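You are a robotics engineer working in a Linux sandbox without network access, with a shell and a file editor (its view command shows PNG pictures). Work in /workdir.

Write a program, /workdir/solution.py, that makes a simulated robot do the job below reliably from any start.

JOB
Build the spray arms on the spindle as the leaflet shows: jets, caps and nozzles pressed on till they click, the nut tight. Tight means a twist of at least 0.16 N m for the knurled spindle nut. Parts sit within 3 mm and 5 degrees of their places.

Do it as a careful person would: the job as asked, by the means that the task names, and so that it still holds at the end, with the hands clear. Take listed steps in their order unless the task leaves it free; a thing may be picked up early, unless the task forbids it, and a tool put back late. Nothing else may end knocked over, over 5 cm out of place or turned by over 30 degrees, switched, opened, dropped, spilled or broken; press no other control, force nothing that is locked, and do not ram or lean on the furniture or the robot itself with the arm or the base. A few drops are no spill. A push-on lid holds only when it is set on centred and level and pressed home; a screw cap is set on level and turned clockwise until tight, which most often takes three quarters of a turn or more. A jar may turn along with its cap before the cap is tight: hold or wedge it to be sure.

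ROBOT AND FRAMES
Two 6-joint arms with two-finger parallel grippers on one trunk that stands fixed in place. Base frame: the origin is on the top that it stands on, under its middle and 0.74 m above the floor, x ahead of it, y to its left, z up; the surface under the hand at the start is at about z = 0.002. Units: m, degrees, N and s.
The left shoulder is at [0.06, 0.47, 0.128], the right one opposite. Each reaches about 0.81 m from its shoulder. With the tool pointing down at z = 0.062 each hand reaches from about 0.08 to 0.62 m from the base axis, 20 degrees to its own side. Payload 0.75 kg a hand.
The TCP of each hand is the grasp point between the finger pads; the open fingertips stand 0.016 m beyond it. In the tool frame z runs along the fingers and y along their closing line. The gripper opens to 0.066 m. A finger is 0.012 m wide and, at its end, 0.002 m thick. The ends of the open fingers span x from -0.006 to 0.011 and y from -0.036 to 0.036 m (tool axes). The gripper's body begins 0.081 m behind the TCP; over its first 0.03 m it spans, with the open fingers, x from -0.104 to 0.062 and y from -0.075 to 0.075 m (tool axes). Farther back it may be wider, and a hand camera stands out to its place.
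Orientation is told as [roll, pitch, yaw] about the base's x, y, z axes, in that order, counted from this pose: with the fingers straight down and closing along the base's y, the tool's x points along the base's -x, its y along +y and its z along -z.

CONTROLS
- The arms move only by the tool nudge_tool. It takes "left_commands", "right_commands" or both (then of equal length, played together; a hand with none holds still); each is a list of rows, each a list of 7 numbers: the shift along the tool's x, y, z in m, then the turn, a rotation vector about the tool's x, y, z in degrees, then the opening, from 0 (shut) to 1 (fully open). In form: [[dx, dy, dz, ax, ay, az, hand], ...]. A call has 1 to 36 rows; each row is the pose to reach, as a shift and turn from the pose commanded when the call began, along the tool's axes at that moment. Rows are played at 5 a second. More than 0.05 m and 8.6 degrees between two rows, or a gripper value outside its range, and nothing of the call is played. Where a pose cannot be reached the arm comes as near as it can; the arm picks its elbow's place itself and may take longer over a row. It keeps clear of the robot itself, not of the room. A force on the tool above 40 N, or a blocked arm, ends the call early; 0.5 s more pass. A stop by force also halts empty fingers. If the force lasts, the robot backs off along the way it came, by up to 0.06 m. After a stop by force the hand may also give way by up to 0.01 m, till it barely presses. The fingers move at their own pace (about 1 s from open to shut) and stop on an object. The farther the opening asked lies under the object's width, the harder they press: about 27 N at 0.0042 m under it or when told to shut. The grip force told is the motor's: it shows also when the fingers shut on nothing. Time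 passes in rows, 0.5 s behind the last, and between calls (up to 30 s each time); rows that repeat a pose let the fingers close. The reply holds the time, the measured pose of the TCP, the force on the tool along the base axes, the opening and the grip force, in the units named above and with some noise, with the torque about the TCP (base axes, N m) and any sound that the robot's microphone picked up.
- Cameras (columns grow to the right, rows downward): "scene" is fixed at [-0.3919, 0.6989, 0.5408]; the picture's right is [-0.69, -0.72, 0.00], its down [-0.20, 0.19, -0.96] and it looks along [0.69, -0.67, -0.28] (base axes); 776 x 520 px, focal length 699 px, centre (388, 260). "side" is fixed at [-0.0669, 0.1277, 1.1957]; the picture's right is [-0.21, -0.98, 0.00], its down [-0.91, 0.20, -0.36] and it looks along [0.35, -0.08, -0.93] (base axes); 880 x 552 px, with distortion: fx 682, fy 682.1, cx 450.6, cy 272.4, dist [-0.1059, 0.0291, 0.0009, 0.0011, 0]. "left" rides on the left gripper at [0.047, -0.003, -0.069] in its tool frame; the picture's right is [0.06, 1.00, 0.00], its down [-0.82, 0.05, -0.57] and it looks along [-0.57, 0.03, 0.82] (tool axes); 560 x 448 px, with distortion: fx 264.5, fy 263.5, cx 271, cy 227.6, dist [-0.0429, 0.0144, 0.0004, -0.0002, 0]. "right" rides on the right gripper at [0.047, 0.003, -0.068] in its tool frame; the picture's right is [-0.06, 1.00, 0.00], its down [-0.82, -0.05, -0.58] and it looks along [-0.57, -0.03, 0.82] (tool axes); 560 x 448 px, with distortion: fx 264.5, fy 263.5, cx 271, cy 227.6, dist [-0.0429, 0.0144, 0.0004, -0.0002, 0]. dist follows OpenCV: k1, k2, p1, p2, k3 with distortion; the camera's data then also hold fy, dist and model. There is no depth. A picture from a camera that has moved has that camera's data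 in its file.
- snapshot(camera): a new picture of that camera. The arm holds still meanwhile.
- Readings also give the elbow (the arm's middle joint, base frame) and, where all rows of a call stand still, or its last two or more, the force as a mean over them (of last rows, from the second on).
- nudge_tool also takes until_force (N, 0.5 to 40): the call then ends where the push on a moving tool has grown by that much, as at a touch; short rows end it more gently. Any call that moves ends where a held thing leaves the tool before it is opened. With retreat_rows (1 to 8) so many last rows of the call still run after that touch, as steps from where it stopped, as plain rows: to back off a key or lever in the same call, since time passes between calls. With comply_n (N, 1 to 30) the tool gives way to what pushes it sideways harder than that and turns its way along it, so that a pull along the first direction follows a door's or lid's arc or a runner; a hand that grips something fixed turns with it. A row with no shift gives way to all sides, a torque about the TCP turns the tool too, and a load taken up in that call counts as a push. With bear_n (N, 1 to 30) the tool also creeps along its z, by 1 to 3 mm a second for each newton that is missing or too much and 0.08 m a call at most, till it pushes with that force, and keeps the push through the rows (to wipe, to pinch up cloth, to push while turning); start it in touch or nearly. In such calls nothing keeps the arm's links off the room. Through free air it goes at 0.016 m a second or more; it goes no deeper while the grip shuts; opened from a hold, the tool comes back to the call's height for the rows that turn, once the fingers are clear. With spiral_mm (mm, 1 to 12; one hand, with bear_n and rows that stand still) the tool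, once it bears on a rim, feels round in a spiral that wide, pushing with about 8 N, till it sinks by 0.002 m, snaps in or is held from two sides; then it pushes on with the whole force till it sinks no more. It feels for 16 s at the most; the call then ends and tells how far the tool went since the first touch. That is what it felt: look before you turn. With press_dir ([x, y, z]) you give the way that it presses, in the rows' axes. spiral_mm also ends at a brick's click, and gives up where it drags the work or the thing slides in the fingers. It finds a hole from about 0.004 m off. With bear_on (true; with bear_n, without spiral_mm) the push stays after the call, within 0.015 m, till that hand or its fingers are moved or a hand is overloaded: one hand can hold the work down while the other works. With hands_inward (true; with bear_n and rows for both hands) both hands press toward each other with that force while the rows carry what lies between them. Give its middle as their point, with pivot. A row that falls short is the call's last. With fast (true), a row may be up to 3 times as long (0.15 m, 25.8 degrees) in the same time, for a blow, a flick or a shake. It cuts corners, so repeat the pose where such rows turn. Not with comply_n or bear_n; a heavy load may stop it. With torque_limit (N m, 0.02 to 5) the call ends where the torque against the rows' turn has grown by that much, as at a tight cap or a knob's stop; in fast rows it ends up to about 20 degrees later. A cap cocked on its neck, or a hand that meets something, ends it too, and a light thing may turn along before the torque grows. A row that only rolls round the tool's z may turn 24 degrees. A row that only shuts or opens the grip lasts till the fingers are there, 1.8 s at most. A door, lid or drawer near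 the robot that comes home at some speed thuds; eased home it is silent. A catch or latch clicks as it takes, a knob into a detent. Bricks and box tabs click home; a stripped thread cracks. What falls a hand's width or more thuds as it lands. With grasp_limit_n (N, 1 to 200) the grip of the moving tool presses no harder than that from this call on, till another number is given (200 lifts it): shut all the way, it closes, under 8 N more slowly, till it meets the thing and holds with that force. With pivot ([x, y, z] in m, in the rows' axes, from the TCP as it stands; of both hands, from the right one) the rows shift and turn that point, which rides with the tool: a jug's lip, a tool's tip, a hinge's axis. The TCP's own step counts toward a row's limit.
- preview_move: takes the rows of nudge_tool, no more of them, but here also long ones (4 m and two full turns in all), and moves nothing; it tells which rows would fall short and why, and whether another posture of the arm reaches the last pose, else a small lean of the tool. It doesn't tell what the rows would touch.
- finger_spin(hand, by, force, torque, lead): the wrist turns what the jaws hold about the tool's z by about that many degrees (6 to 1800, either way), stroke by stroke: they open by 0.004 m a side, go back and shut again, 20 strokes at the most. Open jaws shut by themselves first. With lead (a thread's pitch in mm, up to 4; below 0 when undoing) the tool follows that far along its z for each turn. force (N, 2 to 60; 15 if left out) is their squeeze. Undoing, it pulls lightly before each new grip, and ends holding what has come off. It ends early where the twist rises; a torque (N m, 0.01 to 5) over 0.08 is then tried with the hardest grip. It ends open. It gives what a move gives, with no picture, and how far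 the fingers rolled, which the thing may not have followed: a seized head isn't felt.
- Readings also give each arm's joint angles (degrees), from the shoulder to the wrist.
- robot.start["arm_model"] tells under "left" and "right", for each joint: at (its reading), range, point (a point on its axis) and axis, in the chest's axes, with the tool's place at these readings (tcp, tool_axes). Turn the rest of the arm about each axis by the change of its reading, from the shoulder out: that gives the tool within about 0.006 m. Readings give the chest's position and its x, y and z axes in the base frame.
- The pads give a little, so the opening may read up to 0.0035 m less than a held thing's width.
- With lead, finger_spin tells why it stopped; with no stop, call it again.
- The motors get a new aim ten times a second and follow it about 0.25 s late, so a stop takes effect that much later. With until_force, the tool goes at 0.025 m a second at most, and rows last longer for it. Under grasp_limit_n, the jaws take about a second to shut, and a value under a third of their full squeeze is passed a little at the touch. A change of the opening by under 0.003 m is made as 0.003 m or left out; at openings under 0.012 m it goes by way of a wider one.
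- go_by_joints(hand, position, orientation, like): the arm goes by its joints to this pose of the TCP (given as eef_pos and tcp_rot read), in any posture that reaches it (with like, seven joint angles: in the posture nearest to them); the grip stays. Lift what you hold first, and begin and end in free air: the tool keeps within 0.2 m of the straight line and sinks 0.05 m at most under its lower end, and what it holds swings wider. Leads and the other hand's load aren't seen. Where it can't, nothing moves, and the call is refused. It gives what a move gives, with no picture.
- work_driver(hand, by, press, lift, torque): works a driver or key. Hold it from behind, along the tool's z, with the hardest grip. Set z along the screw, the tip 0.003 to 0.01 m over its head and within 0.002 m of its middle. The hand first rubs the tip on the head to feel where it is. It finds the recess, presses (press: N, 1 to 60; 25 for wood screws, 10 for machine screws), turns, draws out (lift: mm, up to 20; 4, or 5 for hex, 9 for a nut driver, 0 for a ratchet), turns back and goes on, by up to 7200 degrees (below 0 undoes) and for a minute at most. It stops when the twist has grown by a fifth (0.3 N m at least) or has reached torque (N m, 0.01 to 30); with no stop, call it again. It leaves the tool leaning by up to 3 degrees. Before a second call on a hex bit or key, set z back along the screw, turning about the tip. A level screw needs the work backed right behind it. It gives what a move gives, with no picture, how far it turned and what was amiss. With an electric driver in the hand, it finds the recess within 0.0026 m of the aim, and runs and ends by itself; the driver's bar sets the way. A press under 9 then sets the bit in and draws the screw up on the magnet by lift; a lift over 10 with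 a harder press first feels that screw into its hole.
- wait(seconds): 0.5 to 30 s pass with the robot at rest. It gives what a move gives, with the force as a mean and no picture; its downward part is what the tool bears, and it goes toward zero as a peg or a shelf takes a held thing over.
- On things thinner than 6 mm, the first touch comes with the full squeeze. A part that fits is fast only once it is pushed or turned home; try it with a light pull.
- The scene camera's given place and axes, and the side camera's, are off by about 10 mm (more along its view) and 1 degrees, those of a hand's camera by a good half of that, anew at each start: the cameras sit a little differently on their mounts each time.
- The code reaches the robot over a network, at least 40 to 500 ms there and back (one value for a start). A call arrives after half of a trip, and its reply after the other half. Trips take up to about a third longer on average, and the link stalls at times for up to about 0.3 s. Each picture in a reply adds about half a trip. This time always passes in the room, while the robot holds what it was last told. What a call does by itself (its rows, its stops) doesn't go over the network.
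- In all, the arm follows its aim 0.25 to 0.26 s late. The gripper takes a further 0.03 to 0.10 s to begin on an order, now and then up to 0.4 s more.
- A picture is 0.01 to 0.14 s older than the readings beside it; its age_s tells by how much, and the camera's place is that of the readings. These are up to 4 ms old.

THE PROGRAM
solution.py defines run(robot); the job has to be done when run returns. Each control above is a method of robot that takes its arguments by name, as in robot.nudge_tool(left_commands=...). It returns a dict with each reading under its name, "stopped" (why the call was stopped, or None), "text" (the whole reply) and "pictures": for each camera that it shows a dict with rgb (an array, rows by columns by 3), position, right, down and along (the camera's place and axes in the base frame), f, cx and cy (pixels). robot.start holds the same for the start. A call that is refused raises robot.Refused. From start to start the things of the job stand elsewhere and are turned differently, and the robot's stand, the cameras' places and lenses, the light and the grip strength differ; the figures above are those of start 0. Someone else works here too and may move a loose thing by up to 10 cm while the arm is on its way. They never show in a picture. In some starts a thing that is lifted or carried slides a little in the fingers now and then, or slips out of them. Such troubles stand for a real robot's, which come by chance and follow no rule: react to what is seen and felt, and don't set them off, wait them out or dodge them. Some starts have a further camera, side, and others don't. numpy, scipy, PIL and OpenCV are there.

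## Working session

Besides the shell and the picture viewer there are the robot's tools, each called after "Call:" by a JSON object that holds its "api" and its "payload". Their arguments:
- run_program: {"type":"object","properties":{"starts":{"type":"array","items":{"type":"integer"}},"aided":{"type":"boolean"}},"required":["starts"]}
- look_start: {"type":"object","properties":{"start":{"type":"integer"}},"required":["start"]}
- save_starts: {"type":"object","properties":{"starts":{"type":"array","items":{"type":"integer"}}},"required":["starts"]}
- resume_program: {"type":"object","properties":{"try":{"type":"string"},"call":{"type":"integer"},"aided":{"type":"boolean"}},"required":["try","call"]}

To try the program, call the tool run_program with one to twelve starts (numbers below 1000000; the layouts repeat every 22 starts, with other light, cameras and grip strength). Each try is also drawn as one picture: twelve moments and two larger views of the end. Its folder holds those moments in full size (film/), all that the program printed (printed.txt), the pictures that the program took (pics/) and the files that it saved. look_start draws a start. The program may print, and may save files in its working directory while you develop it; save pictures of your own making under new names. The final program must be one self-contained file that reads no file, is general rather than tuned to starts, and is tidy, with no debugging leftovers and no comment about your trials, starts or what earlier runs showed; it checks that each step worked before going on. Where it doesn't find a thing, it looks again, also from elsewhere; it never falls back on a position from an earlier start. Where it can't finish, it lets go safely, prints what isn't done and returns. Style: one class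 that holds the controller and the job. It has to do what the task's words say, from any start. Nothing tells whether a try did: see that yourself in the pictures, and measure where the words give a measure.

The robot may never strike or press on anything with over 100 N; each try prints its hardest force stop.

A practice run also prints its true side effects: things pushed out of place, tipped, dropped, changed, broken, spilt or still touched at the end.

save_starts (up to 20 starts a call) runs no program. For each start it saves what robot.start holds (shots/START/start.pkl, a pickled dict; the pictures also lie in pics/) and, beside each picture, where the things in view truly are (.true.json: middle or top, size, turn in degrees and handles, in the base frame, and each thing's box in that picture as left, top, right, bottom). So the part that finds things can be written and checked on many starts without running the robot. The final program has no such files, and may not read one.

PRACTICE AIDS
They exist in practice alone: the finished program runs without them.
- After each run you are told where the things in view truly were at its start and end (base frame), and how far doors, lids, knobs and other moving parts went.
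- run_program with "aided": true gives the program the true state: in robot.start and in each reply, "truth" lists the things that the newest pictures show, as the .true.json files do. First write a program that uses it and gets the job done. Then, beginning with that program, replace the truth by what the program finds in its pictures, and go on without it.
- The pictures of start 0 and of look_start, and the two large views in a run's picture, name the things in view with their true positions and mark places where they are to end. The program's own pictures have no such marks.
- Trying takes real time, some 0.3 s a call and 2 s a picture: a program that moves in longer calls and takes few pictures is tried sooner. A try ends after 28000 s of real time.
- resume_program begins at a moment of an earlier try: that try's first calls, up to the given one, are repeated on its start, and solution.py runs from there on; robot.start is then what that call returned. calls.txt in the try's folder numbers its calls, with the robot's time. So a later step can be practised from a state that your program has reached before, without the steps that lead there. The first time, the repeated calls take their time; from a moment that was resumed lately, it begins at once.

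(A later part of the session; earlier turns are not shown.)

```bash
cd /workdir && sed -n 1,390p src/9_job.py
```

```text
    def tour(self, stops, turned=0.0):
        """Views from stops of the survey, with the hand turned by some more degrees."""
        views, self.opening = [], FULL_OPENING
        for x, y, z, yaw, lean in stops:
            goal = hand_pose(np.array([x, y, z]), (yaw + turned) * DEG, lean * DEG)
            if self.stand is None:
                self.move(goal)
            else:
                self.travel(self.pulled_in(goal))
            views.append(self.look())
        return views

    def calibrate(self, views):
        """Find the joints' offsets and the camera's seat with which the views agree; returns the points that they share."""
        matches = matched_rays(views)
        if not matches:
            return np.zeros((0, 3))
        doubt = np.r_[np.array([2, 2, 3, 3, 3, 0.1, 0.1, 0.7, 0.7, 0.7]) * DEG, [8 * MM] * 3]

        def cameras(state):
            state = state * doubt
            self.offsets, self.flex = np.r_[0, state[:5]], np.r_[0, state[5:7], 0, 0, 0]
            self.mount = pose(self.told_mount[:3, 3] + state[10:], turn(state[7:10]) @ self.told_mount[:3, :3])
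            return np.array([self.true_pose(view.joints) @ self.mount for view in views])

        state, pixel = np.zeros(len(doubt)), 1 / views[0].lens[0, 0]
        for scale in np.geomspace(30, 0.4, 16):
            gaps = ray_gaps(cameras(state), *matches) / pixel
            slopes = np.array([ray_gaps(cameras(state + 1e-4 * unit), *matches) / pixel - gaps for unit in np.eye(len(state))]).T / 1e-4
            step = 0 * state
            for _ in range(3):
                pull = 1 / (1 + ((gaps + slopes @ step) / scale) ** 2) ** 2 / max(scale, 1) ** 2
                step = -np.linalg.solve(slopes.T @ (slopes * pull[:, None]) + np.eye(len(state)), slopes.T @ (pull * gaps) + state)
            state += step
        return meeting_points(cameras(state), *matches)

    def get_bearings(self):
        """Calibrate, then find the stand, by which the frame is set, and the leaflet; returns the views."""
        views = []
        for turned in (0, 20, -20):
            views += self.tour(SURVEYS[self.side], turned)
            points = self.calibrate(views)
            views = [self.placed(view) for view in views]
            found = sightings(views, bench_picture(views, []), STAND, [])
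            if len(points) > 1000 and found and found[0][0] > SURE:
                break
        else:
            raise Hopeless("the stand is not to be seen")
        place = found[0][1]
        place = fit_shape(nearest_views(views, carry(place, 0.05 * UP), 16), STAND.shape, place, doubts(2, 2, 2, 1, 1), (3, 2, 1.5))[0]
        if self.stand is None:
            self.stand = thing(STAND, pose(place[:3, 3] * [1, 1, 0], turn(wrapped(heading(place), np.pi) * UP)))
            self.fixed.append(self.stand)
        half_turns = round((heading(self.stand.place) - heading(place)) / np.pi)
        levelling = self.stand.place @ inverse(place @ pose(rotation=turn(half_turns * np.pi * UP)))
        self.base, points = levelling @ self.base, carry(levelling, points)
        self.fixed += leaflet(points[cKDTree(cloud(self.fixed)).query(points)[0] > 20 * MM], self.shoulder)
        debug("bearings", found[0][0], len(points), place, self.offsets / DEG, self.mount[:3, 3] / MM, *[item.place for item in self.fixed])
        return [self.placed(view) for view in views]

    def find_all(self):
        views = self.get_bearings()
        self.planned = [thing(kind, self.on_spindle(seat_height(k), kind.yaw), fitted_shape(kind, kind.fittings))
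                        for k, kind in enumerate(STACK) if kind.stubs]
        picture = self.take_stock(views, KINDS)
        self.clutter = np.vstack([ROBOT_BASES, clutter(picture, cloud(self.fixed + self.loose))])
        self.free_spots = plain_cells(picture, self.stand.place[:3, 3])
        debug("missing", [kind.name for kind in KINDS if self.missing(kind)].__repr__())

    def missing(self, kind):
        """How many parts of a kind are not accounted for."""
        kinds = [item.kind for item in self.loose + self.stack] + [used for item in self.stack for used in item.fittings.values()]
        return kind.count - sum(other is kind for other in kinds)

    def take_stock(self, views, kinds, fallen=False):
        """Add the missing parts that the views show to the loose things; returns the picture of the bench."""
        covers = self.fixed + self.stack
        picture, solid = bench_picture(views, covers), cKDTree(np.vstack([ROBOT_BASES, cloud(covers)]))
        for kind in kinds:
            for score, place in sightings(views, picture, kind, covers, fallen) if self.missing(kind) else ():
                part = thing(kind, place)
                alone = all(flat_distance(middle(part), middle(other)) > 0.7 * (kind.radius + other.kind.radius) for other in self.loose)
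                alone &= solid.query([*middle(part)[:2], 6 * MM])[0] > 4.5 * MM
                misgivings = [on_its_side(place), flat_distance(middle(part), self.stand.place[:3, 3]) > 0.37]
                misgivings += [flat_distance(middle(part), spot) < 10 * MM for spot in 2 * self.empty_spots]
                debug("  sighting", kind.name, score, place, alone, sum(misgivings)) if fallen and score > 0.35 else None
                if score > SURE + 0.1 * sum(misgivings) and alone and self.missing(kind):
                    self.loose.append(part)
                    debug("found", kind.name, score, place)
        return picture

    def search(self, kind):
        """Look for the missing parts of a kind, first where one was last missed, then all over the bench and from other sides."""
        around = sorted(SURVEY, key=lambda stop: flat_distance(stop, self.lost_at))[:7]
        for stops, turned in (([stop for stop in SURVEY if stop in around], 0), (SURVEY, 0), (SURVEY, -35), (SURVEY, 35)):
            if self.missing(kind):
                self.take_stock(self.tour(stops, turned), [kind], fallen=True)

    # ------------------------------------------------------------ planning moves

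    def obstacles(self, *without):
        return np.vstack([self.clutter, cloud([item for item in self.fixed + self.stack + self.loose
                                               if not any(item is other for other in without)])])

    def room(self, points, tool, opening):
        """How far arm, hand and load keep from the points at this pose."""
        gap = min(hand_gap(points, tool, opening), forearm_gap(points, self.base, self.joints_for(tool)))
        if self.held:
            gap = min(gap, block_gap(carry(inverse(tool @ self.held.place), points), self.held.points.min(0), self.held.points.max(0)))
        return gap

    def pulled_in(self, tool):
        """The pose, shifted toward the shoulder as far as it takes to reach it."""
        inward = (self.shoulder - tool[:3, 3]) * [1, 1, 0]
        poses = (pose(share * inward) @ tool for share in np.arange(0, 0.4, 0.01))
        return next((near for near in poses if self.reaches(near)), tool)

    def at_level(self, tool, level):
        return self.pulled_in(lifted(tool, level - carry(tool, TIPS)[2]))

    def travel(self, goal):
        """Go up, across and down to a pose, no higher than it takes to keep clear."""
        points, opening = self.obstacles(), self.width if self.held else max(self.opening, self.width)
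        lowest, upright_gap, routes = max(self.tips[2], carry(goal, TIPS)[2]), 1.0, []
        for level in [lowest] + [level for level in np.arange(0.07, 0.28, 0.025) if level > lowest]:
            ends = [self.at_level(end, level) for end in (self.tool, goal)]
            way = [ends[0]] + [self.true_pose(joints) for joints in self.path(*ends, 15 * MM)]
            gaps = [self.room(points, tool, opening) for tool in way]
            upright_gap = min(upright_gap, gaps[0], gaps[-1])
            by_base = min(flat_distance(carry(tool, TIPS), self.shoulder) for tool in way) < 0.19
            gap = min(min(gaps), upright_gap + 12 * MM, level - 0.1 if by_base else 1.0)
            routes.append((gap - 0.02 * level, ends))
            if gap > 14 * MM:
                break
        gap, ends = max(routes, key=lambda route: route[0])
        if gap < -5 * MM:
            raise Trouble("there is no free way for the hand")
        stops = [self.tool] + ends + [goal]
        self.move(*[stop for before, stop in zip(stops, stops[1:]) if np.abs(stop - before).max() > 1e-4] or [goal])

    def clear_of_robot(self, way):
        """Whether the robot's own check lets the hand come down through these poses, with a little to spare."""
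        inward = min(((base - way[0][:3, 3]) * [1, 1, 0] for base in (self.shoulder, UP)), key=np.linalg.norm)
        if np.linalg.norm(inward) > 0.24:
            return True
        ends = [self.at_level(end, 0.2) for end in (self.tool, way[0])]
        aims = [self.joints_for(ends[0])] + self.path(*ends, 1.0)[::-1][::3][::-1]
        aims += [self.joints_for(pose(0.04 * inward) @ tool) for tool in way[::-1]]
        return "short" not in self.robot.preview_move(**self.rows(aims))["text"]

    def best_choice(self, choices, opening, *without):
        """Of (cost, pose of the tool, ...) choices, the cheapest once tight room and a stretched arm count too; or None."""
        points = self.obstacles(*without)
        queue = sorted((choice[0], k, False) for k, choice in enumerate(choices))
        while queue:
            cost, k, weighed = heapq.heappop(queue)
            way = [lifted(choices[k][1], height * MM) for height in (0, 15, 30, 45)]
            if weighed and self.clear_of_robot(way):
                return cost, *choices[k][1:]
            if not weighed and self.reaches(way[0]) and self.reaches(way[-1]):
                near = points[np.linalg.norm(points - way[0][:3, 3], axis=1) < 0.5]
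                joints = self.joints_for(way[0])
                gap = min(min(hand_gap(near, step, opening) for step in way), forearm_gap(near, self.base, joints))
                failures = sum(np.abs(way[0] - other)[:3].max(0) @ [1, 1, 1, 20] < 0.7 for other in self.failed_grips)
                stretch = max(0, 55 - joints[2] / DEG)
                if gap > -1 * MM:
                    heapq.heappush(queue, (cost + max(0, 7 - gap / MM) ** 2 + 3 * failures + stretch / 2, k, True))
        return None

    def grip_pose(self, part, yaw, lean):
        """The tool's pose for taking a part; the nut is held on the wrist's own axis."""
        kind, rotation, centre = part.kind, hand_pose(UP, yaw, lean)[:3, :3], middle(part)
        if tilt(part.place) < 45 * DEG:
            over_bar = kind.stubs and not crosswise(kind, rotation.T @ part.place[:3, :3])
            grip = kind.bar.z1 + 2.5 * MM if over_bar else kind.grip
            centre = carry(part.place, (grip + 4 * MM + 2 * MM * abs(np.sin(lean))) * UP)
        return pose(centre - rotation @ (PADS * [kind is not NUT, 1, 1]), rotation)

    def plan_grip(self, part):
        """Yaw, lean and opening for taking a part, or None.

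        An arm is best taken deep, beside its bar; a fallen part with the lean that helps most to stand it up.
        """
        kind, axis, upright = part.kind, part.place[:3, 2], tilt(part.place) < 45 * DEG
        yaws = np.arange(-170, 181, 10) * DEG
        if kind.stubs:
            ways = [(heading(part.place) + side * DEG, lean * DEG) for side in range(-180, 181, 90) for lean in range(0, 36, 5)]
        elif upright:
            ways = [(yaw, lean * DEG) for yaw in yaws for lean in (0, 12, 20, 28, 35, 40, 45, -12, -22)]
        else:
            yaws = yaws if tilt(part.place) > 135 * DEG else [np.arctan2(-axis[1], -axis[0])]
            ways = [(yaw, lean * DEG) for yaw in yaws for lean in (45, 38, 30, 15, 0)]
            ways += [(wrapped(yaw + np.pi), -lean * DEG) for yaw in yaws for lean in (35, 28, 15, 0)]

        def cost(yaw, lean):
            if not upright:
                return 45 - abs(lean) / DEG
            return abs(lean) / (3 * DEG) + (20 * abs(np.cos(yaw - heading(part.place))) if kind.stubs else 8 * (lean != 0))

        choices = [(abs(yaw) / (30 * DEG) + cost(yaw, lean), self.grip_pose(part, yaw, lean), yaw, lean) for yaw, lean in ways]
        plans = []
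        for extra, spare in ((0, 16 * MM), (5, 9 * MM)):
            best = None if plans and plans[0][0] < extra else self.best_choice(choices, 2 * kind.radius + spare, part)
            if best:
                plans.append((best[0] + extra, *best[2:], 2 * kind.radius + spare))
        return min(plans)[1:] if plans else None

    # ------------------------------------------------------------ taking and setting down

    def forget(self, part):
        self.loose[:], self.lost_at = [item for item in self.loose if item is not part], middle(part)

    def pick(self, part, plan):
        """Take a loose part, looking at it all the way down."""
        kind, (yaw, lean, self.opening) = part.kind, plan
        debug("pick", kind.name, part.place, yaw / DEG, lean / DEG, self.opening / MM)
        self.failed_grips.append(self.grip_pose(part, yaw, lean))
        self.travel(lifted(self.grip_pose(part, yaw, lean), 45 * MM))
        views, covers, doubt = [], self.fixed + self.stack, doubts(1, 1, 1, tilt=2, yaw=1)
        for height, within in ((22 * MM, 2.5 * MM), (0.0, (2.2 if kind.stubs else 1.3) * MM), (None, None)):
            views.append(self.look())
            if len(views) == 1:
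                place, score = locate(views, kind, part.place, 10 * MM, covers)
            else:
                place, score = fit_shape(views[-1:], kind.shape, part.place, doubt, (3, 2, 1.5), covers)
            debug("  seen", score, place)
            if score < (0.4 if len(views) == 1 else 0.3):
                self.forget(part)
                self.empty_spots += [self.lost_at] * (len(views) == 1)
                raise Trouble(f"the {kind.name} is no longer where it was")
            if kind.stubs or on_its_side(place):
                yaw += wrapped(heading(place) - heading(part.place))
            part.place = fit_shape(views, kind.shape, place, doubt, (2, 1.5), covers)[0]
            if height is not None:
                self.settle(lifted(self.grip_pose(part, yaw, lean), height), within, within)
        debug("  at grip", (self.tips - carry(self.grip_pose(part, yaw, lean), TIPS)) / MM)
        self.set_fingers(0)
        self.forget(part)
        if abs(self.width - 2 * kind.radius) > 4 * MM:
            raise Trouble(f"the fingers missed the {kind.name}")
        part.home, part.place = part.place, centred_in_fingers(kind, inverse(self.tool) @ part.place)
        part.gripped, part.share = fit_shape([self.from_hand(self.look())], kind.shape, part.place,
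                                             doubts(0.7, 0.7, 0.3, tilt=0.7, yaw=2 if kind.stubs else 0.01), (4, 2.5, 1.5, 1.5), pivot=PADS)
        debug("  gripped", part.share, part.gripped[:3, 3] / MM, part.gripped[:3, 2] / DEG, (part.gripped - part.place)[:3, 3] / MM)
        part.place, self.held = part.gripped, part
        self.move(lifted(self.tool, 35 * MM), pace=15 * MM)
        self.check_grip(self.look())
        self.failed_grips.pop()

    def check_grip(self, view):
        """See how the held part sits between the fingers, where it may have slid or tipped."""
        held, view = self.held, self.from_hand(view)
        doubt = np.array([0.15 * MM, 0.7 * MM, 2.5 * MM, 0.5 * DEG, 4 * DEG, (2 if held.kind.stubs else 0.01) * DEG])

        def fit(angle, slide, across=0):
            start = pose(PADS, turn([0, angle * DEG, 0])) @ pose(np.array([across, 0, slide]) * MM - PADS) @ held.gripped
            place, share = fit_shape([view], held.shape, start, doubt, (5, 3, 2, 1.5), pivot=PADS)
            return share - 0.002 * abs(angle) - 0.004 * np.hypot(slide, 3 * across), place

        share, place = fit(0, 0)
        if share < 0.8 * held.share:
            angles = np.array([0, -10, 10, -22, 22, -36, 36]) * (0.3 if crosswise(held.kind, held.gripped) else 1)
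            fits = [fit(angle, slide) for angle in angles for slide in (0, 3, -3, 6, -6, 9, -9)]
            fits += [fit(0, slide, across) for slide in (0, 3) for across in (-3, -1.5, 1.5, 3)]
            share, place = max(fits, key=lambda result: result[0])
            debug("  SHIFT", share, (place[:3, 3] - held.gripped[:3, 3]) / MM, place[:3, 2] / DEG)
            if share < 0.3:
                raise Trouble(f"the {held.kind.name} does not sit right in the fingers")
        held.place = place
        debug("  held", share, held.place[:3, 3] / MM, held.place[:3, 2] / DEG, self.width / MM)

    def sits_straight(self):
        held = self.held
        return bool(held.kind.stubs) or (tilt(pose(rotation=DOWNWARD) @ held.place) < 5.5 * DEG
                                         and abs(held.place[2, 3] - TIPS[2] - held.kind.grip - 0.5 * MM) < 3.5 * MM)

    def expect_straight(self, view):
        self.check_grip(view)
        if not self.sits_straight():
            raise Trouble(f"the {self.held.kind.name} has shifted in the fingers")

    def holding_at(self, place):
        """The tool's pose that gives the held part this place."""
        return place @ inverse(self.held.place)

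    def let_go(self, spare):
        part, self.held = self.held, None
        self.set_fingers(min(self.width + spare, FULL_OPENING))
        part.place = self.tool @ part.place
        return part

    def ways_to_set_down(self):
        """For one free spot after the other, the (cost, pose of the tool) choices that leave the held part there."""
        held = self.held
        if held.kind.stubs:
            yield [(0, self.holding_at(held.home @ pose(0.5 * MM * UP, turn(side * UP)))) for side in (0, np.pi)]
            return
        points = np.vstack([self.obstacles(), cloud(self.planned)])
        spots = self.free_spots[cKDTree(points[:, :2]).query(self.free_spots[:, :2])[0] > held.kind.radius + 25 * MM]
        spots = sorted(spots, key=lambda spot: flat_distance(spot, self.tips) + 2 * abs(flat_distance(spot, SHOULDERS["right"]) - 0.35))
        slant = np.arctan2(-held.place[0, 2], -held.place[2, 2])
        lean = np.clip(slant if abs(slant) < 100 * DEG else slant - np.sign(slant) * np.pi / 2, -32 * DEG, 42 * DEG)
        for spot in spots[::4]:
            if self.reaches(hand_pose(spot + 0.05 * UP)) and hand_gap(points, hand_pose(spot), 2 * held.kind.radius + 16 * MM) > 12 * MM:
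                choices = []
                for yaw in np.arange(-90, 151, 30) * DEG:
                    tool = hand_pose(spot, yaw, lean)
                    part = carry(tool @ held.place, held.points)
                    lowest = min(part[:, 2].min(), carry(tool, TIPS + [[-5 * MM, 0, 0], [5 * MM, 0, 0]])[:, 2].min() - 1 * MM)
                    choices.append((abs(yaw), pose([*(spot - part.mean(0))[:2], 0.5 * MM - lowest]) @ tool))
                yield choices

    def set_down(self):
        """Leave the held part on a free spot of the mat, as upright as the hand can."""
        kind = self.held.kind
        bests = (self.best_choice(choices, self.width + 12 * MM) for choices in self.ways_to_set_down())
        tool = next((best[1] for best in bests if best and (best[0] < 3 or kind.stubs)), None)
        if tool is None:
            raise Trouble(f"there is no free spot for the {kind.name}")
        debug("set down", tool @ self.held.place, tool)
        self.travel(lifted(tool, 25 * MM))
        self.settle(lifted(tool, 7 * MM), 3 * MM)
        self.move(tool, pace=3 * MM)
        part = self.let_go(12 * MM)
        self.lost_at = middle(part)
        self.move(lifted(self.tool, 40 * MM), pace=15 * MM)
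        spot, view = middle(part) * [1, 1, 0], self.look()
        ways = [pose(spot, turn(heading(part.place) * UP))] + (ways_to_lie(kind, spot) if tilt(part.place) > 10 * DEG else [])
        part.place, score = max((locate([view], kind, way, 12 * MM, []) for way in ways), key=lambda result: result[1])
        debug("  left", score, part.place)
        if score > 0.4:
            self.loose.append(part)

    def tip_upright(self, arm):
        """Push an arm that lies on its side over onto its underside, with the shut fingers at the top of its hub."""
        kind, outward, self.opening = arm.kind, arm.place[:3, 2] * [1, 1, 0], 0
        tips = carry(arm.place, kind.height * UP) + (kind.radius - 9 * MM) * UP + 15 * MM * outward
        best = self.best_choice([(lean / 3, hand_pose(tips, heading(arm.place) + side * DEG, lean * DEG))
                                 for side in range(0, 360, 90) for lean in (0, 15, 30)], 0)
        if not best:
            raise Trouble(f"there is no room for the hand by the fallen {kind.name}")
        debug("tip", arm.place, best[1])
        self.travel(lifted(best[1], 35 * MM))
        self.settle(best[1])
        self.forget(arm)
        over = pose(6 * MM * UP - 34 * MM * outward) @ best[1]
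        self.move(over, lifted(over, 40 * MM), pace=5 * MM)

    def fetch(self, kind):
        """Get a part of that kind into the hand, sitting straight in the fingers."""
        for _ in range(5):
            self.search(kind)
            parts = [item for item in self.loose if item.kind is kind]
            if not parts:
                raise Hopeless(f"no {kind.name} is to be seen")
            if kind.stubs and on_its_side(parts[-1].place):
                self.tip_upright(parts[-1])
            elif plan := self.plan_grip(parts[-1]):
                self.pick(parts[-1], plan)
                if self.sits_straight():
                    return
                self.set_down()
            else:
                self.call_helper(parts[-1])
        raise Trouble(f"the {kind.name} will not sit straight in the fingers")

    def relocate(self, part):
        """Move a loose part to a free spot."""
        plan = any(item is part for item in self.loose) and self.plan_grip(part)
        if plan:
            self.pick(part, plan)
            self.set_down()

    def call_helper(self, part):
        """Have the left hand bring a part that the right one cannot take."""
        self.withdraw()
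        helper = self.helper or Builder(self.robot, "left")
        for shared in ("stand", "fixed", "planned", "loose", "stack", "clutter", "free_spots"):
            setattr(helper, shared, getattr(self, shared))
        helper.relax()
        if self.helper or helper.attempt(helper.get_bearings, 2):
            self.helper = helper
            helper.attempt(partial(helper.relocate, part), 4)
        helper.attempt(helper.withdraw, 3)
        self.lost_at = middle(part)
        if any(item is part for item in self.loose) and not self.plan_grip(part):
            self.forget(part)
            self.empty_spots.append(self.lost_at)
            raise Trouble(f"the {part.kind.name} is out of reach")
```

```bash
cd /workdir && sed -n 391,763p src/9_job.py
```

```text
    def make_room(self):
        """Move the parts that the hand could not take straight once the arms are on the spindle, or not at all."""
        for part in [item for item in self.loose if not item.kind.stubs]:
            points = cloud([self.stand] + self.planned[:1 + (part.kind in (NOZZLE, WASHER, NUT))])
            tools = (self.grip_pose(part, yaw * DEG, 0.0) for yaw in range(-120, 181, 20))
            if all(hand_gap(points, tool, 2 * part.kind.radius + 16 * MM) < 10 * MM for tool in tools):
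                self.relocate(part)
            elif flat_distance(middle(part), self.shoulder) > 0.68 and not self.plan_grip(part):
                self.call_helper(part)

    # ------------------------------------------------------------ building

    def on_spindle(self, height, yaw=0.0):
        return self.stand.place @ pose(height * UP, turn(yaw * UP))

    def mounted(self, kind):
        return next(item for item in self.stack if item.kind is kind)

    def slide_down(self, height, yaw):
        """Lower the held part on the spindle; where it catches, ease off and wiggle it on."""
        foot = self.held.place[:3, 3]
        for _ in range(3):
            self.move(self.holding_at(self.on_spindle(height, yaw)), pace=8 * MM)
            debug("  down", (carry(self.tool, foot) - self.on_spindle(height)[:3, 3]) / MM, self.reading("ft_force"))
            level = carry(self.tool, foot)[2]
            if level < height + 4 * MM:
                return
            self.move(self.holding_at(self.on_spindle(level + 3 * MM, yaw)), pace=3 * MM)
            self.slacken()
            self.sink(carry(self.tool, foot)[2] - level + 2 * MM)
            self.work_in(foot, level - 1.5 * MM)
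        raise Trouble(f"the {self.held.kind.name} catches on the spindle")

    def thread(self, kind):
        """Slide a part down the spindle onto the stack."""
        seat = seat_height(len(self.stack))
        self.fetch(kind)
        tools = {yaw: self.holding_at(self.on_spindle(SPINDLE_TOP + 30 * MM, yaw)) for yaw in (kind.yaw, kind.yaw - np.pi)}
        ways = [(2 * abs(heading(tool)) + abs(heading(tool) - heading(self.tool)), yaw) for yaw, tool in tools.items() if self.reaches(tool)]
        if not ways:
            raise Trouble(f"the {kind.name} sits too slanted in the fingers")
        yaw = min(ways)[1]
        self.travel(self.holding_at(self.on_spindle(SPINDLE_TOP + 20 * MM, yaw)))
        for height, within in ((11 * MM, 2 * MM), (5 * MM, 0.9 * MM)):
            self.check_grip(self.look())
            self.settle(self.holding_at(self.on_spindle(SPINDLE_TOP + height, yaw)), within)
        tips_over_foot = self.tips[2] - (self.tool @ self.held.place)[2, 3]
        lowest = max(seat + 3 * MM, SPINDLE_TOP - 83 * MM - tips_over_foot)
        for height in [height for height in (SPINDLE_TOP - 8 * MM, SHAFT_TOP - 9 * MM) if height > lowest] + [lowest]:
            self.slide_down(height, yaw)
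        part = self.let_go(13 * MM)
        self.lost_at = middle(part)
        self.move(lifted(self.tool, SPINDLE_TOP + 20 * MM - self.tips[2]), pace=20 * MM)
        for side in (0, 50, -50):
            if side:
                self.travel(hand_pose(self.on_spindle(SPINDLE_TOP + 25 * MM)[:3, 3], side * DEG))
            place, share = fit_shape([self.look()], kind.shape, self.on_spindle(seat, yaw),
                                     doubts(0.7, 0.7, 2, yaw=3 if kind.stubs else 0.01), (5, 3, 2, 1.5), self.fixed + self.stack)
            debug("  on spindle", share, (place[:3, 3] - self.on_spindle(seat)[:3, 3]) / MM, heading(place) / DEG)
            if share > 0.4 and place[2, 3] < seat + 4 * MM:
                part.place = self.on_spindle(seat, heading(place) - heading(self.stand.place))
                self.stack.append(part)
                return
        raise Trouble(f"the {kind.name} is not on its seat")

    def track(self, arm, view, load=None):
        """Follow a mounted arm's turn in a view, with the stub at load pressed on; returns its exact place."""
        covers = [self.stand] + [item for item in self.stack if item is not arm]
        start, doubt = (arm.place, doubts(0.6, 0.6, 0.4, 0.3, 1)) if load is None else (pressed(arm, load), doubts(0.6, 0.6, 0.4, 1, 1))
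        for span in (12 * DEG, 90 * DEG):
            place, share = fit_shape([view], arm.shape, swing_shape(view, arm.shape, start, span, covers), doubt, (2.5, 2, 1.5), covers)
            debug("  track", share, place)
            if share > (0.55 if span < 45 * DEG else 0.35):
                arm.place = pose(arm.place[:3, 3], turn(heading(place) * UP))
                return place
        raise Trouble(f"the {arm.kind.name} is not to be seen on the spindle")

    def skew(self, arm):
        """By how much a mounted arm is turned from the leaflet's direction."""
        return wrapped(heading(arm.place) - heading(self.stand.place) - arm.kind.yaw, np.pi)

    def fit_out(self, arm, fittings):
        vars(arm).update(vars(thing(arm.kind, arm.place, fitted_shape(arm.kind, fittings))), fittings=fittings)

    def lower(self, goal, point, depth):
        """Lower the hand through a pose, a point of it true to its line, and on by depth or more; True if something holds it up."""
        joints, target = self.joints_for(goal), carry(goal, point)
        joints[1] += 11 * MM / self.slopes(TIPS)[2, 1]
        self.settle(self.true_pose(joints), 3 * MM)
        self.slacken()
        self.trim(point, target, 0.45 * MM)
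        debug("  miss", self.miss(point, target) / MM)
        held_up = self.sink(carry(self.tool, point)[2] - target[2] + depth)
        for _ in range(12):
            debug("  sink", (carry(self.tool, point) - target) / MM, held_up, self.reading("ft_force")[2])
            if held_up or carry(self.tool, point)[2] < target[2] - depth - 9 * MM:
                break
            held_up = self.sink(2 * MM)
        return held_up

    def work_in(self, point, level):
        """Wiggle while a point of the tool is held up above a level."""
        for angle in (0.4, 0.55):
            if carry(self.tool, point)[2] > level:
                self.wiggle(angle * DEG)
                debug("  wiggle", (carry(self.tool, point)[2] - level) / MM)

    def bear_till_click(self, most, travel):
        """Push harder step by step, up to a force and a travel, then ease off; True if it clicked."""
        clicks, line = self.clicks, self.tool
        for force in range(6, most + 1, 4):
            going = self.bear(line, force) and self.tips[2] > carry(line, TIPS)[2] - travel
            debug("  bear", force, self.tips / MM, self.reading("ft_force")[2], self.clicks - clicks)
            if self.clicks > clicks or not going:
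                break
        self.bear(line, -2)
        return self.clicks > clicks

    def over_stub(self, arm, y, quarter, top=None):
        """The place of a part with its foot on a stub's top, leaning as the arm will under it, and turned by quarter."""
        top = carry(arm.place, [0, y, arm.kind.stub_top]) if top is None else top
        return pose(top, pressed(arm, y)[:3, :3] @ turn(quarter * UP))

    def way_to_press(self, arm, y, tool_for, opening):
        """How to turn the hand from an arm's direction for a press: if there is room, so that the fingers close along the arm."""
        ways = [(quarter, tool_for(lifted(self.over_stub(arm, y, quarter), -10 * MM))) for quarter in np.array([0, 90, 180, -90]) * DEG]
        choices = [(4 * abs(np.sin(quarter)) + abs(heading(tool) - 10 * DEG), tool, quarter) for quarter, tool in ways]
        best = self.best_choice(choices, opening, arm)
        if not best:
            raise Trouble(f"there is no room for the hand over the {arm.kind.name}")
        return best[2]

    def seen_on_stub(self, arm, y):
        """How far aside from a stub's top, how deep below it and how much tilted the held part is seen to be."""
        view = self.look()
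        self.check_grip(view)
        place = inverse(self.track(arm, view, y) @ pose([0, y, arm.kind.stub_top])) @ self.tool @ self.held.place
        debug("  on stub", place[:3, 3] / MM, tilt(place) / DEG)
        return np.hypot(*place[:2, 3]), -place[2, 3], tilt(place)

    def set_on_stub(self, arm, y):
        """Lower the held part onto a stub, till it is seen to have gone over it."""
        quarter, clicks, aside = self.way_to_press(arm, y, self.holding_at, self.width + 7 * MM), self.clicks, pose([12 * MM, 0, 16 * MM])
        debug("press", self.held.kind.name, y / MM, quarter / DEG)
        self.travel(self.holding_at(self.over_stub(arm, y, quarter) @ aside))
        for _ in range(6):
            view = self.look()
            self.expect_straight(view)
            place, share = fit_shape([view], arm.kind.stubs[y], self.track(arm, view), doubts(0.4, 0.4, 0.05), (2, 1.5, 1.5))
            top, loaded = (carry(frame, [0, y, arm.kind.stub_top])[2] for frame in (arm.place, pressed(arm, y)))
            goal = self.over_stub(arm, y, quarter, [*carry(place, [0, y, arm.kind.stub_top])[:2], top])
            debug("  stub", share, carry(place, [0, y, arm.kind.stub_top]) / MM, top / MM)
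            foot = self.held.place[:3, 3]
            if self.lower(self.holding_at(goal), foot, top - loaded + 3 * MM) and self.clicks == clicks:
                self.work_in(foot, loaded - 2.5 * MM)
                off, depth, lean = self.seen_on_stub(arm, y)
                if lean < 9 * DEG and off < (2.5 if depth > 2.5 * MM else 1.2) * MM:
                    return
            if self.clicks > clicks:
                return
            debug("  MISSED")
            self.move(lifted(self.tool, 20 * MM), self.holding_at(goal @ aside), pace=8 * MM)
        raise Trouble(f"the {self.held.kind.name} does not go onto its stub")

    def press(self, arm_kind, y):
        """Press the leaflet's part onto a stub of an arm till it clicks."""
        arm, kind = self.mounted(arm_kind), arm_kind.fittings[y]
        if y not in arm.fittings:
            if abs(self.skew(arm)) > 7 * DEG:
                self.align(arm_kind, 4 * DEG)
            self.fetch(kind)
            clicks = self.clicks
            self.set_on_stub(arm, y)
            clicked = self.clicks > clicks or self.bear_till_click(26, 4.5 * MM)
            if not clicked:
                off, depth, lean = self.seen_on_stub(arm, y)
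                if off > 2.5 * MM or depth < 1 * MM or lean > 10 * DEG:
                    raise Trouble(f"the {kind.name} jams on its stub")
            self.let_go(7 * MM)
            self.fit_out(arm, {**arm.fittings, y: kind})
            self.move(lifted(self.tool, 35 * MM), pace=12 * MM)
            if clicked:
                return
        if not any(self.press_on_top(arm, y, force) for force in (26, 26, 30, 30, 34)):
            self.faults.append(f"a {kind.name} has not been heard to click")

    def press_on_top(self, arm, y, force):
        """Press a part that sits on its stub home with the shut fingers and up to that force; True if it clicked."""
        kind, self.opening = arm.fittings[y], 0

        def tool_for(place):
            return place @ hand_pose((kind.height - 4 * MM) * UP)

        quarter = self.way_to_press(arm, y, tool_for, 0)
        self.travel(tool_for(self.over_stub(arm, y, quarter) @ pose([12 * MM, 0, 18 * MM])))
        view = self.look()
        place, share = fit_shape([view], kind.shape, self.track(arm, view) @ pose([0, y, arm.kind.bar.z1 + 3 * MM]),
                                 doubts(0.4, 0.4, 2.5, tilt=2), (5, 3, 2, 1.5))
        debug("top", kind.name, y / MM, quarter / DEG, share, colour_share([view], kind, place), (inverse(arm.place) @ place)[:3, 3] / MM, place)
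        if share < 0.3 or colour_share([view], kind, place) < 0.2:
            self.fit_out(arm, {other: part for other, part in arm.fittings.items() if other != y})
            self.lost_at = place[:3, 3]
            raise Trouble(f"the {kind.name} has come off its stub")
        clicks, top = self.clicks, carry(place, kind.height * UP)
        if self.lower(self.over_stub(arm, y, quarter, top) @ hand_pose(0 * UP), TIPS, abs(y) * arm.kind.sag) and self.clicks == clicks:
            self.bear_till_click(force, 7 * MM)
        self.move(lifted(self.tool, 25 * MM), pace=12 * MM)
        return self.clicks > clicks

    def align(self, kind, within=1.8 * DEG):
        """Turn an arm to the leaflet's direction, with the fingers astride it."""
        arm, width = self.mounted(kind), 2 * kind.bar.a

        def astride(side, quarter, turned):
            place = arm.place @ pose(rotation=turn(-turned * UP))
            return hand_pose(carry(place, [0, side * 0.68 * kind.bar.b, 0.4 * kind.bar.z1]), heading(place) + quarter)

        for _ in range(5):
            self.opening = FULL_OPENING
            self.travel(hand_pose(carry(self.stand.place, [-0.02, 0, SPINDLE_TOP + 50 * MM])))
            self.track(arm, self.look())
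            error = self.skew(arm)
            debug("align", kind.name, error / DEG)
            if abs(error) < within:
                return
            error = np.clip(error, -30 * DEG, 30 * DEG)
            ways = [(side, quarter) for side in (-1, 1) for quarter in (-np.pi / 2, np.pi / 2) if self.reaches(astride(side, quarter, error))]
            best = self.best_choice([(0, astride(*way, 0), way) for way in ways], width + 14 * MM, arm)
            if not best:
                break
            _, tool, way = best
            self.opening = width + 14 * MM
            self.travel(lifted(tool, 40 * MM))
            self.settle(tool)
            self.set_fingers(width + 1.5 * MM)
            self.move(*[astride(*way, turned) for turned in np.linspace(0, error, int(abs(error) / (8 * DEG)) + 2)[1:]], pace=4 * MM)
            self.slacken()
            self.trim(TIPS, carry(astride(*way, error), TIPS), 1 * MM)
            self.set_fingers(width + 14 * MM)
            arm.place = arm.place @ pose(rotation=turn(-error * UP))
            self.move(lifted(self.tool, 40 * MM), pace=12 * MM)
        raise Trouble(f"the {kind.name} is not in line")

    def set_nut(self):
        """Set the nut level on the thread and start it."""
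        self.fetch(NUT)
        self.travel(self.holding_at(self.on_spindle(SPINDLE_TOP + 15 * MM)))
        self.expect_straight(self.look())
        foot = self.held.place[:3, 3]
        held_up = self.lower(self.holding_at(self.on_spindle(SPINDLE_TOP)), foot, 3 * MM)
        self.work_in(foot, SPINDLE_TOP - 3 * MM)
        if not held_up or carry(self.tool, foot)[2] > SPINDLE_TOP - 2.5 * MM:
            raise Trouble("the spindle nut does not go onto the thread")
        self.roll(165 * DEG, 15 * DEG, torque_limit=0.22)
        self.relax()
        self.stack.append(self.let_go(12 * MM))

    def grip_nut(self):
        """Wind the wrist back and take the nut on the spindle anew; returns its height."""
        nut = self.stack[-1]
        self.opening = 2 * NUT.radius + 12 * MM
        if flat_distance(self.tips, middle(nut)) > 10 * MM:
            self.travel(lifted(self.grip_pose(nut, 0.0, 0.0), 30 * MM))
        for angle in (-150, -90, -150):
            self.roll(angle * DEG, 22 * DEG)
            place, share = fit_shape([self.look()], NUT.shape, self.on_spindle(nut.place[2, 3]), doubts(1, 1, 2), (6, 4, 2, 1.5))
            debug("  nut", share, place)
            if share > 0.4:
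                nut.place = place
                self.settle(self.grip_pose(nut, heading(self.tool), 0.0), 1 * MM, 2 * MM)
                self.set_fingers(0)
                return place[2, 3]
        self.lost_at = middle(self.stack.pop())
        raise Trouble("the spindle nut is not to be seen on the spindle")

    def twist_tight(self):
        """Twist on in small steps; True if the nut takes a firm twist twice running."""
        self.relax()
        firm = 0
        while self.aim[5] < 168 * DEG and firm < 2:
            self.roll(self.aim[5] + 3 * DEG, 5 * DEG)
            firm = firm + 1 if self.reading("torque")[2] > 0.36 else 0
            debug("  twist", self.joints[5] / DEG, (self.aim[5] - self.joints[5]) / DEG, self.reading("torque")[2])
        return firm == 2

    def take_nut_off(self):
        self.note(self.robot.finger_spin(hand=self.side, by=-720, force=25, lead=-1.25))
        self.opening = 0
        self.relax()
        self.set_fingers(0)
        nut = self.stack.pop()
        nut.place = nut.gripped = centred_in_fingers(NUT, inverse(self.tool) @ nut.place)
        self.held = nut

    def screw_nut(self):
        """Turn the nut on, stroke by stroke, till it stands on the shaft's shoulder and takes the twist."""
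        if self.missing(NUT) or self.stack[-1].kind is not NUT:
            self.set_nut()
        heights = []
        for _ in range(16):
            heights.append(self.grip_nut())
            low = heights[-1] < max(SHAFT_TOP + 3 * MM, heights[0] - 4 * MM)
            if not low and len(heights) > 3 and heights[-4] - heights[-1] < 1 * MM:
                self.take_nut_off()
                raise Trouble("the spindle nut does not run down the thread")
            free = self.roll(150 * DEG, (9 if low else 20) * DEG, torque_limit=0.18) and self.reading("torque")[2] < 0.2
            debug("  stroke", free, self.joints[5] / DEG, self.reading("torque")[2])
            tight = low and not free and self.twist_tight()
            self.relax()
            self.set_fingers(2 * NUT.radius + 12 * MM)
            if tight:
                self.move(lifted(self.tool, 45 * MM), pace=15 * MM)
                return
        raise Trouble("the spindle nut does not get tight")

    # ------------------------------------------------------------ the job

    def steps(self):
        """The leaflet's steps, each with its name."""
        steps = [("find the stand and the parts", self.find_all), ("make room for the arms", self.make_room)]
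        for kind in STACK:
            steps.append((f"put a {kind.name} on the spindle", partial(self.thread, kind)))
            if kind.stubs:
                steps += [(f"press a {part.name} onto the {kind.name}", partial(self.press, kind, y)) for y, part in kind.fittings.items()]
        steps.append(("screw the nut tight", self.screw_nut))
        return steps + [(f"line up the {kind.name}", partial(self.align, kind)) for kind in (WASH_ARM, RINSE_ARM)]

    def back_off(self):
        """Get the hand up and empty."""
        self.relax()
        if self.held and not self.grips():
            self.lost_at, self.held = self.tips, None
        if not self.held:
            self.set_fingers(min(self.width + 10 * MM, FULL_OPENING))
        by_spindle = self.stand is not None and flat_distance(self.tips, self.stand.place[:3, 3]) < 30 * MM
        self.move(self.at_level(self.tool, max(self.tips[2] + 30 * MM, by_spindle * (SPINDLE_TOP + 45 * MM))), pace=12 * MM)
        if self.held:
            self.set_down()

    def attempt(self, step, tries=8):
        """Do a step, backing off and trying again after a trouble; True if it worked."""
        for tried in range(tries):
            try:
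                if tried:
                    self.back_off()
                step()
                return True
            except (Trouble, self.robot.Refused) as trouble:
                print(f"Trouble: {trouble}")
                debug("TROUBLE", trouble)
                if isinstance(trouble, Hopeless):
                    break
        return False

    def withdraw(self):
        if self.held:
            self.back_off()
        if self.stand:
            self.travel(hand_pose(self.shoulder + [0.22, 0, 0.13]))

    def build(self):
        self.relax()
        steps = self.steps()
        while steps and self.attempt(steps[0][1]):
            steps.pop(0)
        self.attempt(self.withdraw, 3)
        left = self.faults + [name for name, _ in steps]
        print("Not done: " + "; ".join(left) if left else "The spray arms are built.")


def run(robot):
    Builder(robot, "right").build()
```

View /workdir/tmp/o.png

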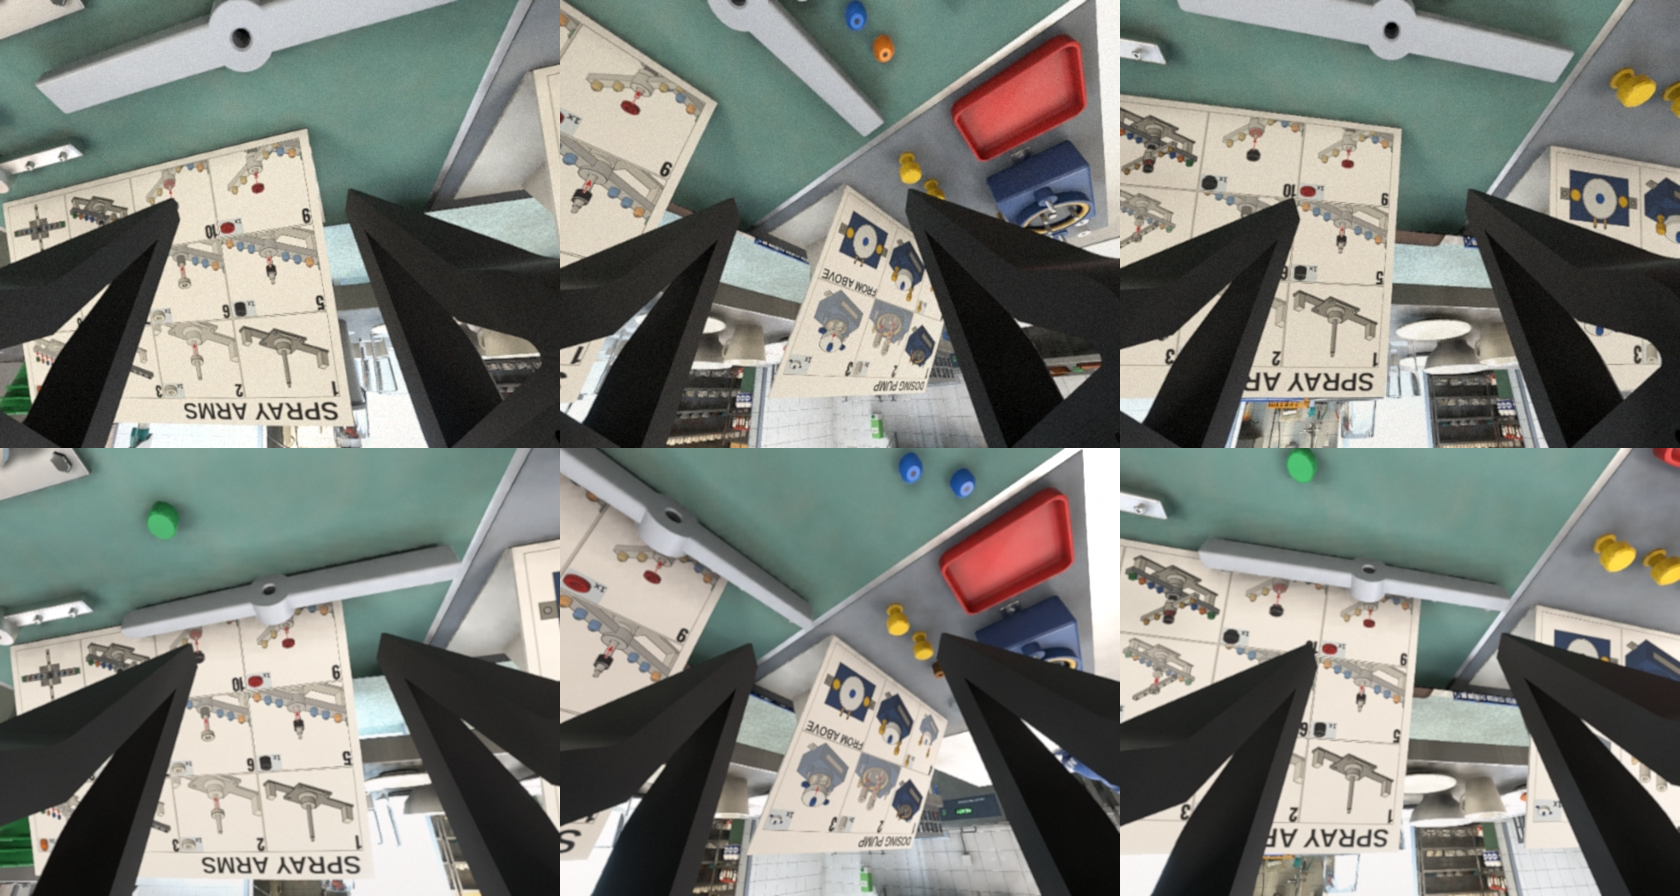

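```bash
cd /workdir && cat tmp/fp.py; cat vw.py; cat exp.py; cat devlog.py; cat devstate.py; ls runs | tail -30
```

```text
from vw import *
ims=[]
for run,a,z in(('035_start71',266,290),('035_start75',177,200)):
    V=[view(run,l) for l in looks(run) if a<=l['n']<=z]
    V=nearest_views(V,np.array([.47,-.07,.01]),3)
    ims+=[v.rgb[:,:,::-1] for v in V]
sheet(ims,3,'tmp/o.png')
# offline: views of a run with the current core
import sys,functools,warnings; warnings.simplefilter('ignore'); sys.path.insert(0,'/workdir')
import core as c, numpy as np, cv2, devstate, glob
from core import *
from tools import readlog,rgb,sheet,truth
class Dummy:
    class Refused(Exception): pass
    start=None
@functools.lru_cache(2)
def log(run): return readlog(run)
def looks(run): return devstate.stream(f'/workdir/runs/{run}/looks.pkl')
def state(run,step):
    return devstate.load(c,Dummy(),glob.glob(f'/workdir/runs/{run}/states/{step:02d}_*.pkl')[0])[0]
def view(run,l,b=None):
    im=rgb(log(run)[l['n']-1][3]['pictures'][l.get('side','right')])
    v=SimpleNamespace(rgb=im,lab=cv2.cvtColor(im.astype(np.float32)/255,cv2.COLOR_RGB2Lab),lens=l['lens'],dist=l['dist'],joints=l['joints'],width=l['width'],camera=l['camera'],n=l['n'])
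    v.fingers=finger_mask(v,l['mount'])
    return b.placed(v) if b else v
def survey(run):
    b=state(run,1); return b,[view(run,l,b) for l in looks(run)[:26]]
def show(picture):
    return (cv2.cvtColor(np.nan_to_num(picture).astype(np.float32),cv2.COLOR_Lab2BGR)*255).clip(0,255).astype(np.uint8)
def cell(p): return (int(round((p[1]+0.64)/CELL)),int(round(p[0]/CELL)))
import numpy as np, sys, devstate
def go(c,r):
    """whole job with deliberate drops"""
    rng=np.random.default_rng(int(abs(r.start['right_eef_pos'][0])*1e4+abs(r.start['right_eef_pos'][1])*1e7))
    play=c.Builder.play; seen={}; count=[0]
    def p(b,aims):
        names=[]; f=sys._getframe(1)
        while f: names.append(f.f_code.co_name); f=f.f_back
        if b.held and not b.opening and 'travel' in names and len(aims)>5 and 'set_down' not in names and not getattr(b.held,'tried',0):
            b.held.tried=1; k=b.held.kind; first=k.name not in seen; seen[k.name]=1
            if count[0]<4 and rng.random()<((0.6 if first else 0) if k.stubs else 0.25 if first else 0.05):
                count[0]+=1; n=int(rng.integers(2,max(3,min(len(aims)//2,7))))
                play(b,aims[:n]); c.debug('DROP',k.name,b.tool@b.held.place)
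                b.opening=b.width+.008; play(b,[b.aim]); b.opening=0; return play(b,[b.aim])
        return play(b,aims)
    c.Builder.play=p
    devstate.hook(c,r,'states'); c.plain_run(r)
import pickle
class Logged:
    """wraps robot, logs all calls"""
    def __init__(s,robot):
        s.r=robot; s.start=robot.start; s.Refused=robot.Refused; s.f=open('log.pkl','wb'); s.n=0
        s._put('start',{},robot.start)
    def _put(s,name,kw,r):
        r={k:v for k,v in r.items()}
        if r.get('pictures'):
            import cv2
            P={}
            for c,p in r['pictures'].items():
                P[c]={k:v for k,v in p.items() if k!='rgb'}
                P[c]['png']=cv2.imencode('.png',p['rgb'][:,:,::-1],[cv2.IMWRITE_PNG_COMPRESSION,1])[1].tobytes()
            r['pictures']=P
        pickle.dump((s.n,name,kw,r),s.f); s.f.flush(); s.n+=1
    def __getattr__(s,name):
        fn=getattr(s.r,name)
        def call(**kw):
            try: r=fn(**kw)
            except s.Refused as e:
                s._put(name,kw,{'refused':str(e)}); raise
            s._put(name,kw,r); return r
        return call
import pickle,io
def dump(core,b,path,**extra):
    names={id(k):k.name for k in core.KINDS+[core.STAND]}
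    class P(pickle.Pickler):
        def persistent_id(s,o): return names.get(id(o))
    st={k:v for k,v in vars(b).items() if k not in('robot','reply','helper')}
    with open(path,'wb') as f: P(f).dump((st,extra))
def load(core,robot,path):
    K={k.name:k for k in core.KINDS+[core.STAND]}
    class U(pickle.Unpickler):
        def persistent_load(s,n): return K[n]
    st,extra=U(open(path,'rb')).load()
    b=core.Builder.__new__(core.Builder); vars(b).update(getattr(core,'DEFAULTS',{})); vars(b).update(st); b.robot=robot; b.reply=robot.start; b.helper=None
    if 'side' not in st: b.side,b.shoulder='right',core.SHOULDERS['right']; b.base=b.base@core.pose(b.shoulder)
    return b,extra
def hook(core,r,folder):
    """dump the state at each step's start"""
    import os; os.makedirs(folder,exist_ok=True)
    att=core.Builder.attempt; count=[0]
    def attempt(b,step,*a,**k):
        dump(core,b,f'{folder}/{count[0]:02d}_{r.n-1}.pkl',step=count[0]); count[0]+=1
        return att(b,step,*a,**k)
    core.Builder.attempt=attempt; return count
def trace(core,r):
    """record every play and look"""
    import sys
    f=open('trace.pkl','wb'); g=open('looks.pkl','wb'); play,look=core.Builder.play,core.Builder.look
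    def p(b,*a,**k):
        try: return play(b,*a,**k)
        finally: pickle.dump(dict(n=r.n-1,fn=sys._getframe(1).f_code.co_name,aim=b.aim,joints=b.joints,band=b.friction_band(b.joints),tips=b.tips,force=b.reading('ft_force')),f); f.flush()
    def T(p): return None if p is None else (p.kind.name,p.place.copy(),dict((y,k.name) for y,k in p.fittings.items()))
    def l(b,*a,**k):
        v=look(b,*a,**k); fr=sys._getframe(1); loc=fr.f_locals
        pickle.dump(dict(n=r.n,side=b.side,fn=fr.f_code.co_name,joints=v.joints,width=v.width,camera=v.camera,mount=b.mount,tool=b.tool,lens=v.lens,dist=v.dist,held=T(b.held),part=T(loc['part']) if 'part' in loc else None,y=loc.get('y'),stack=[T(p) for p in b.stack],stand=b.stand and b.stand.place,cal=(b.base,b.offsets,b.flex)),g); g.flush()
        return v
    core.Builder.play,core.Builder.look=p,l
def stream(path):
    out=[]
    with open(path,'rb') as f:
        while True:
            try: x=pickle.load(f)
            except Exception: return out
            out+=x if isinstance(x,list) else [x]
032_start29
032_start32
032_start34
032_start35
032_start37
032_start43
033_start16
033_start35
034_start44
034_start46
034_start50
034_start52
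034_start53
034_start55
034_start58
034_start60
034_start61
034_start62
034_start63
034_start64
035_start66
035_start67
035_start68
035_start69
035_start70
035_start71
035_start72
035_start73
035_start74
035_start75
```

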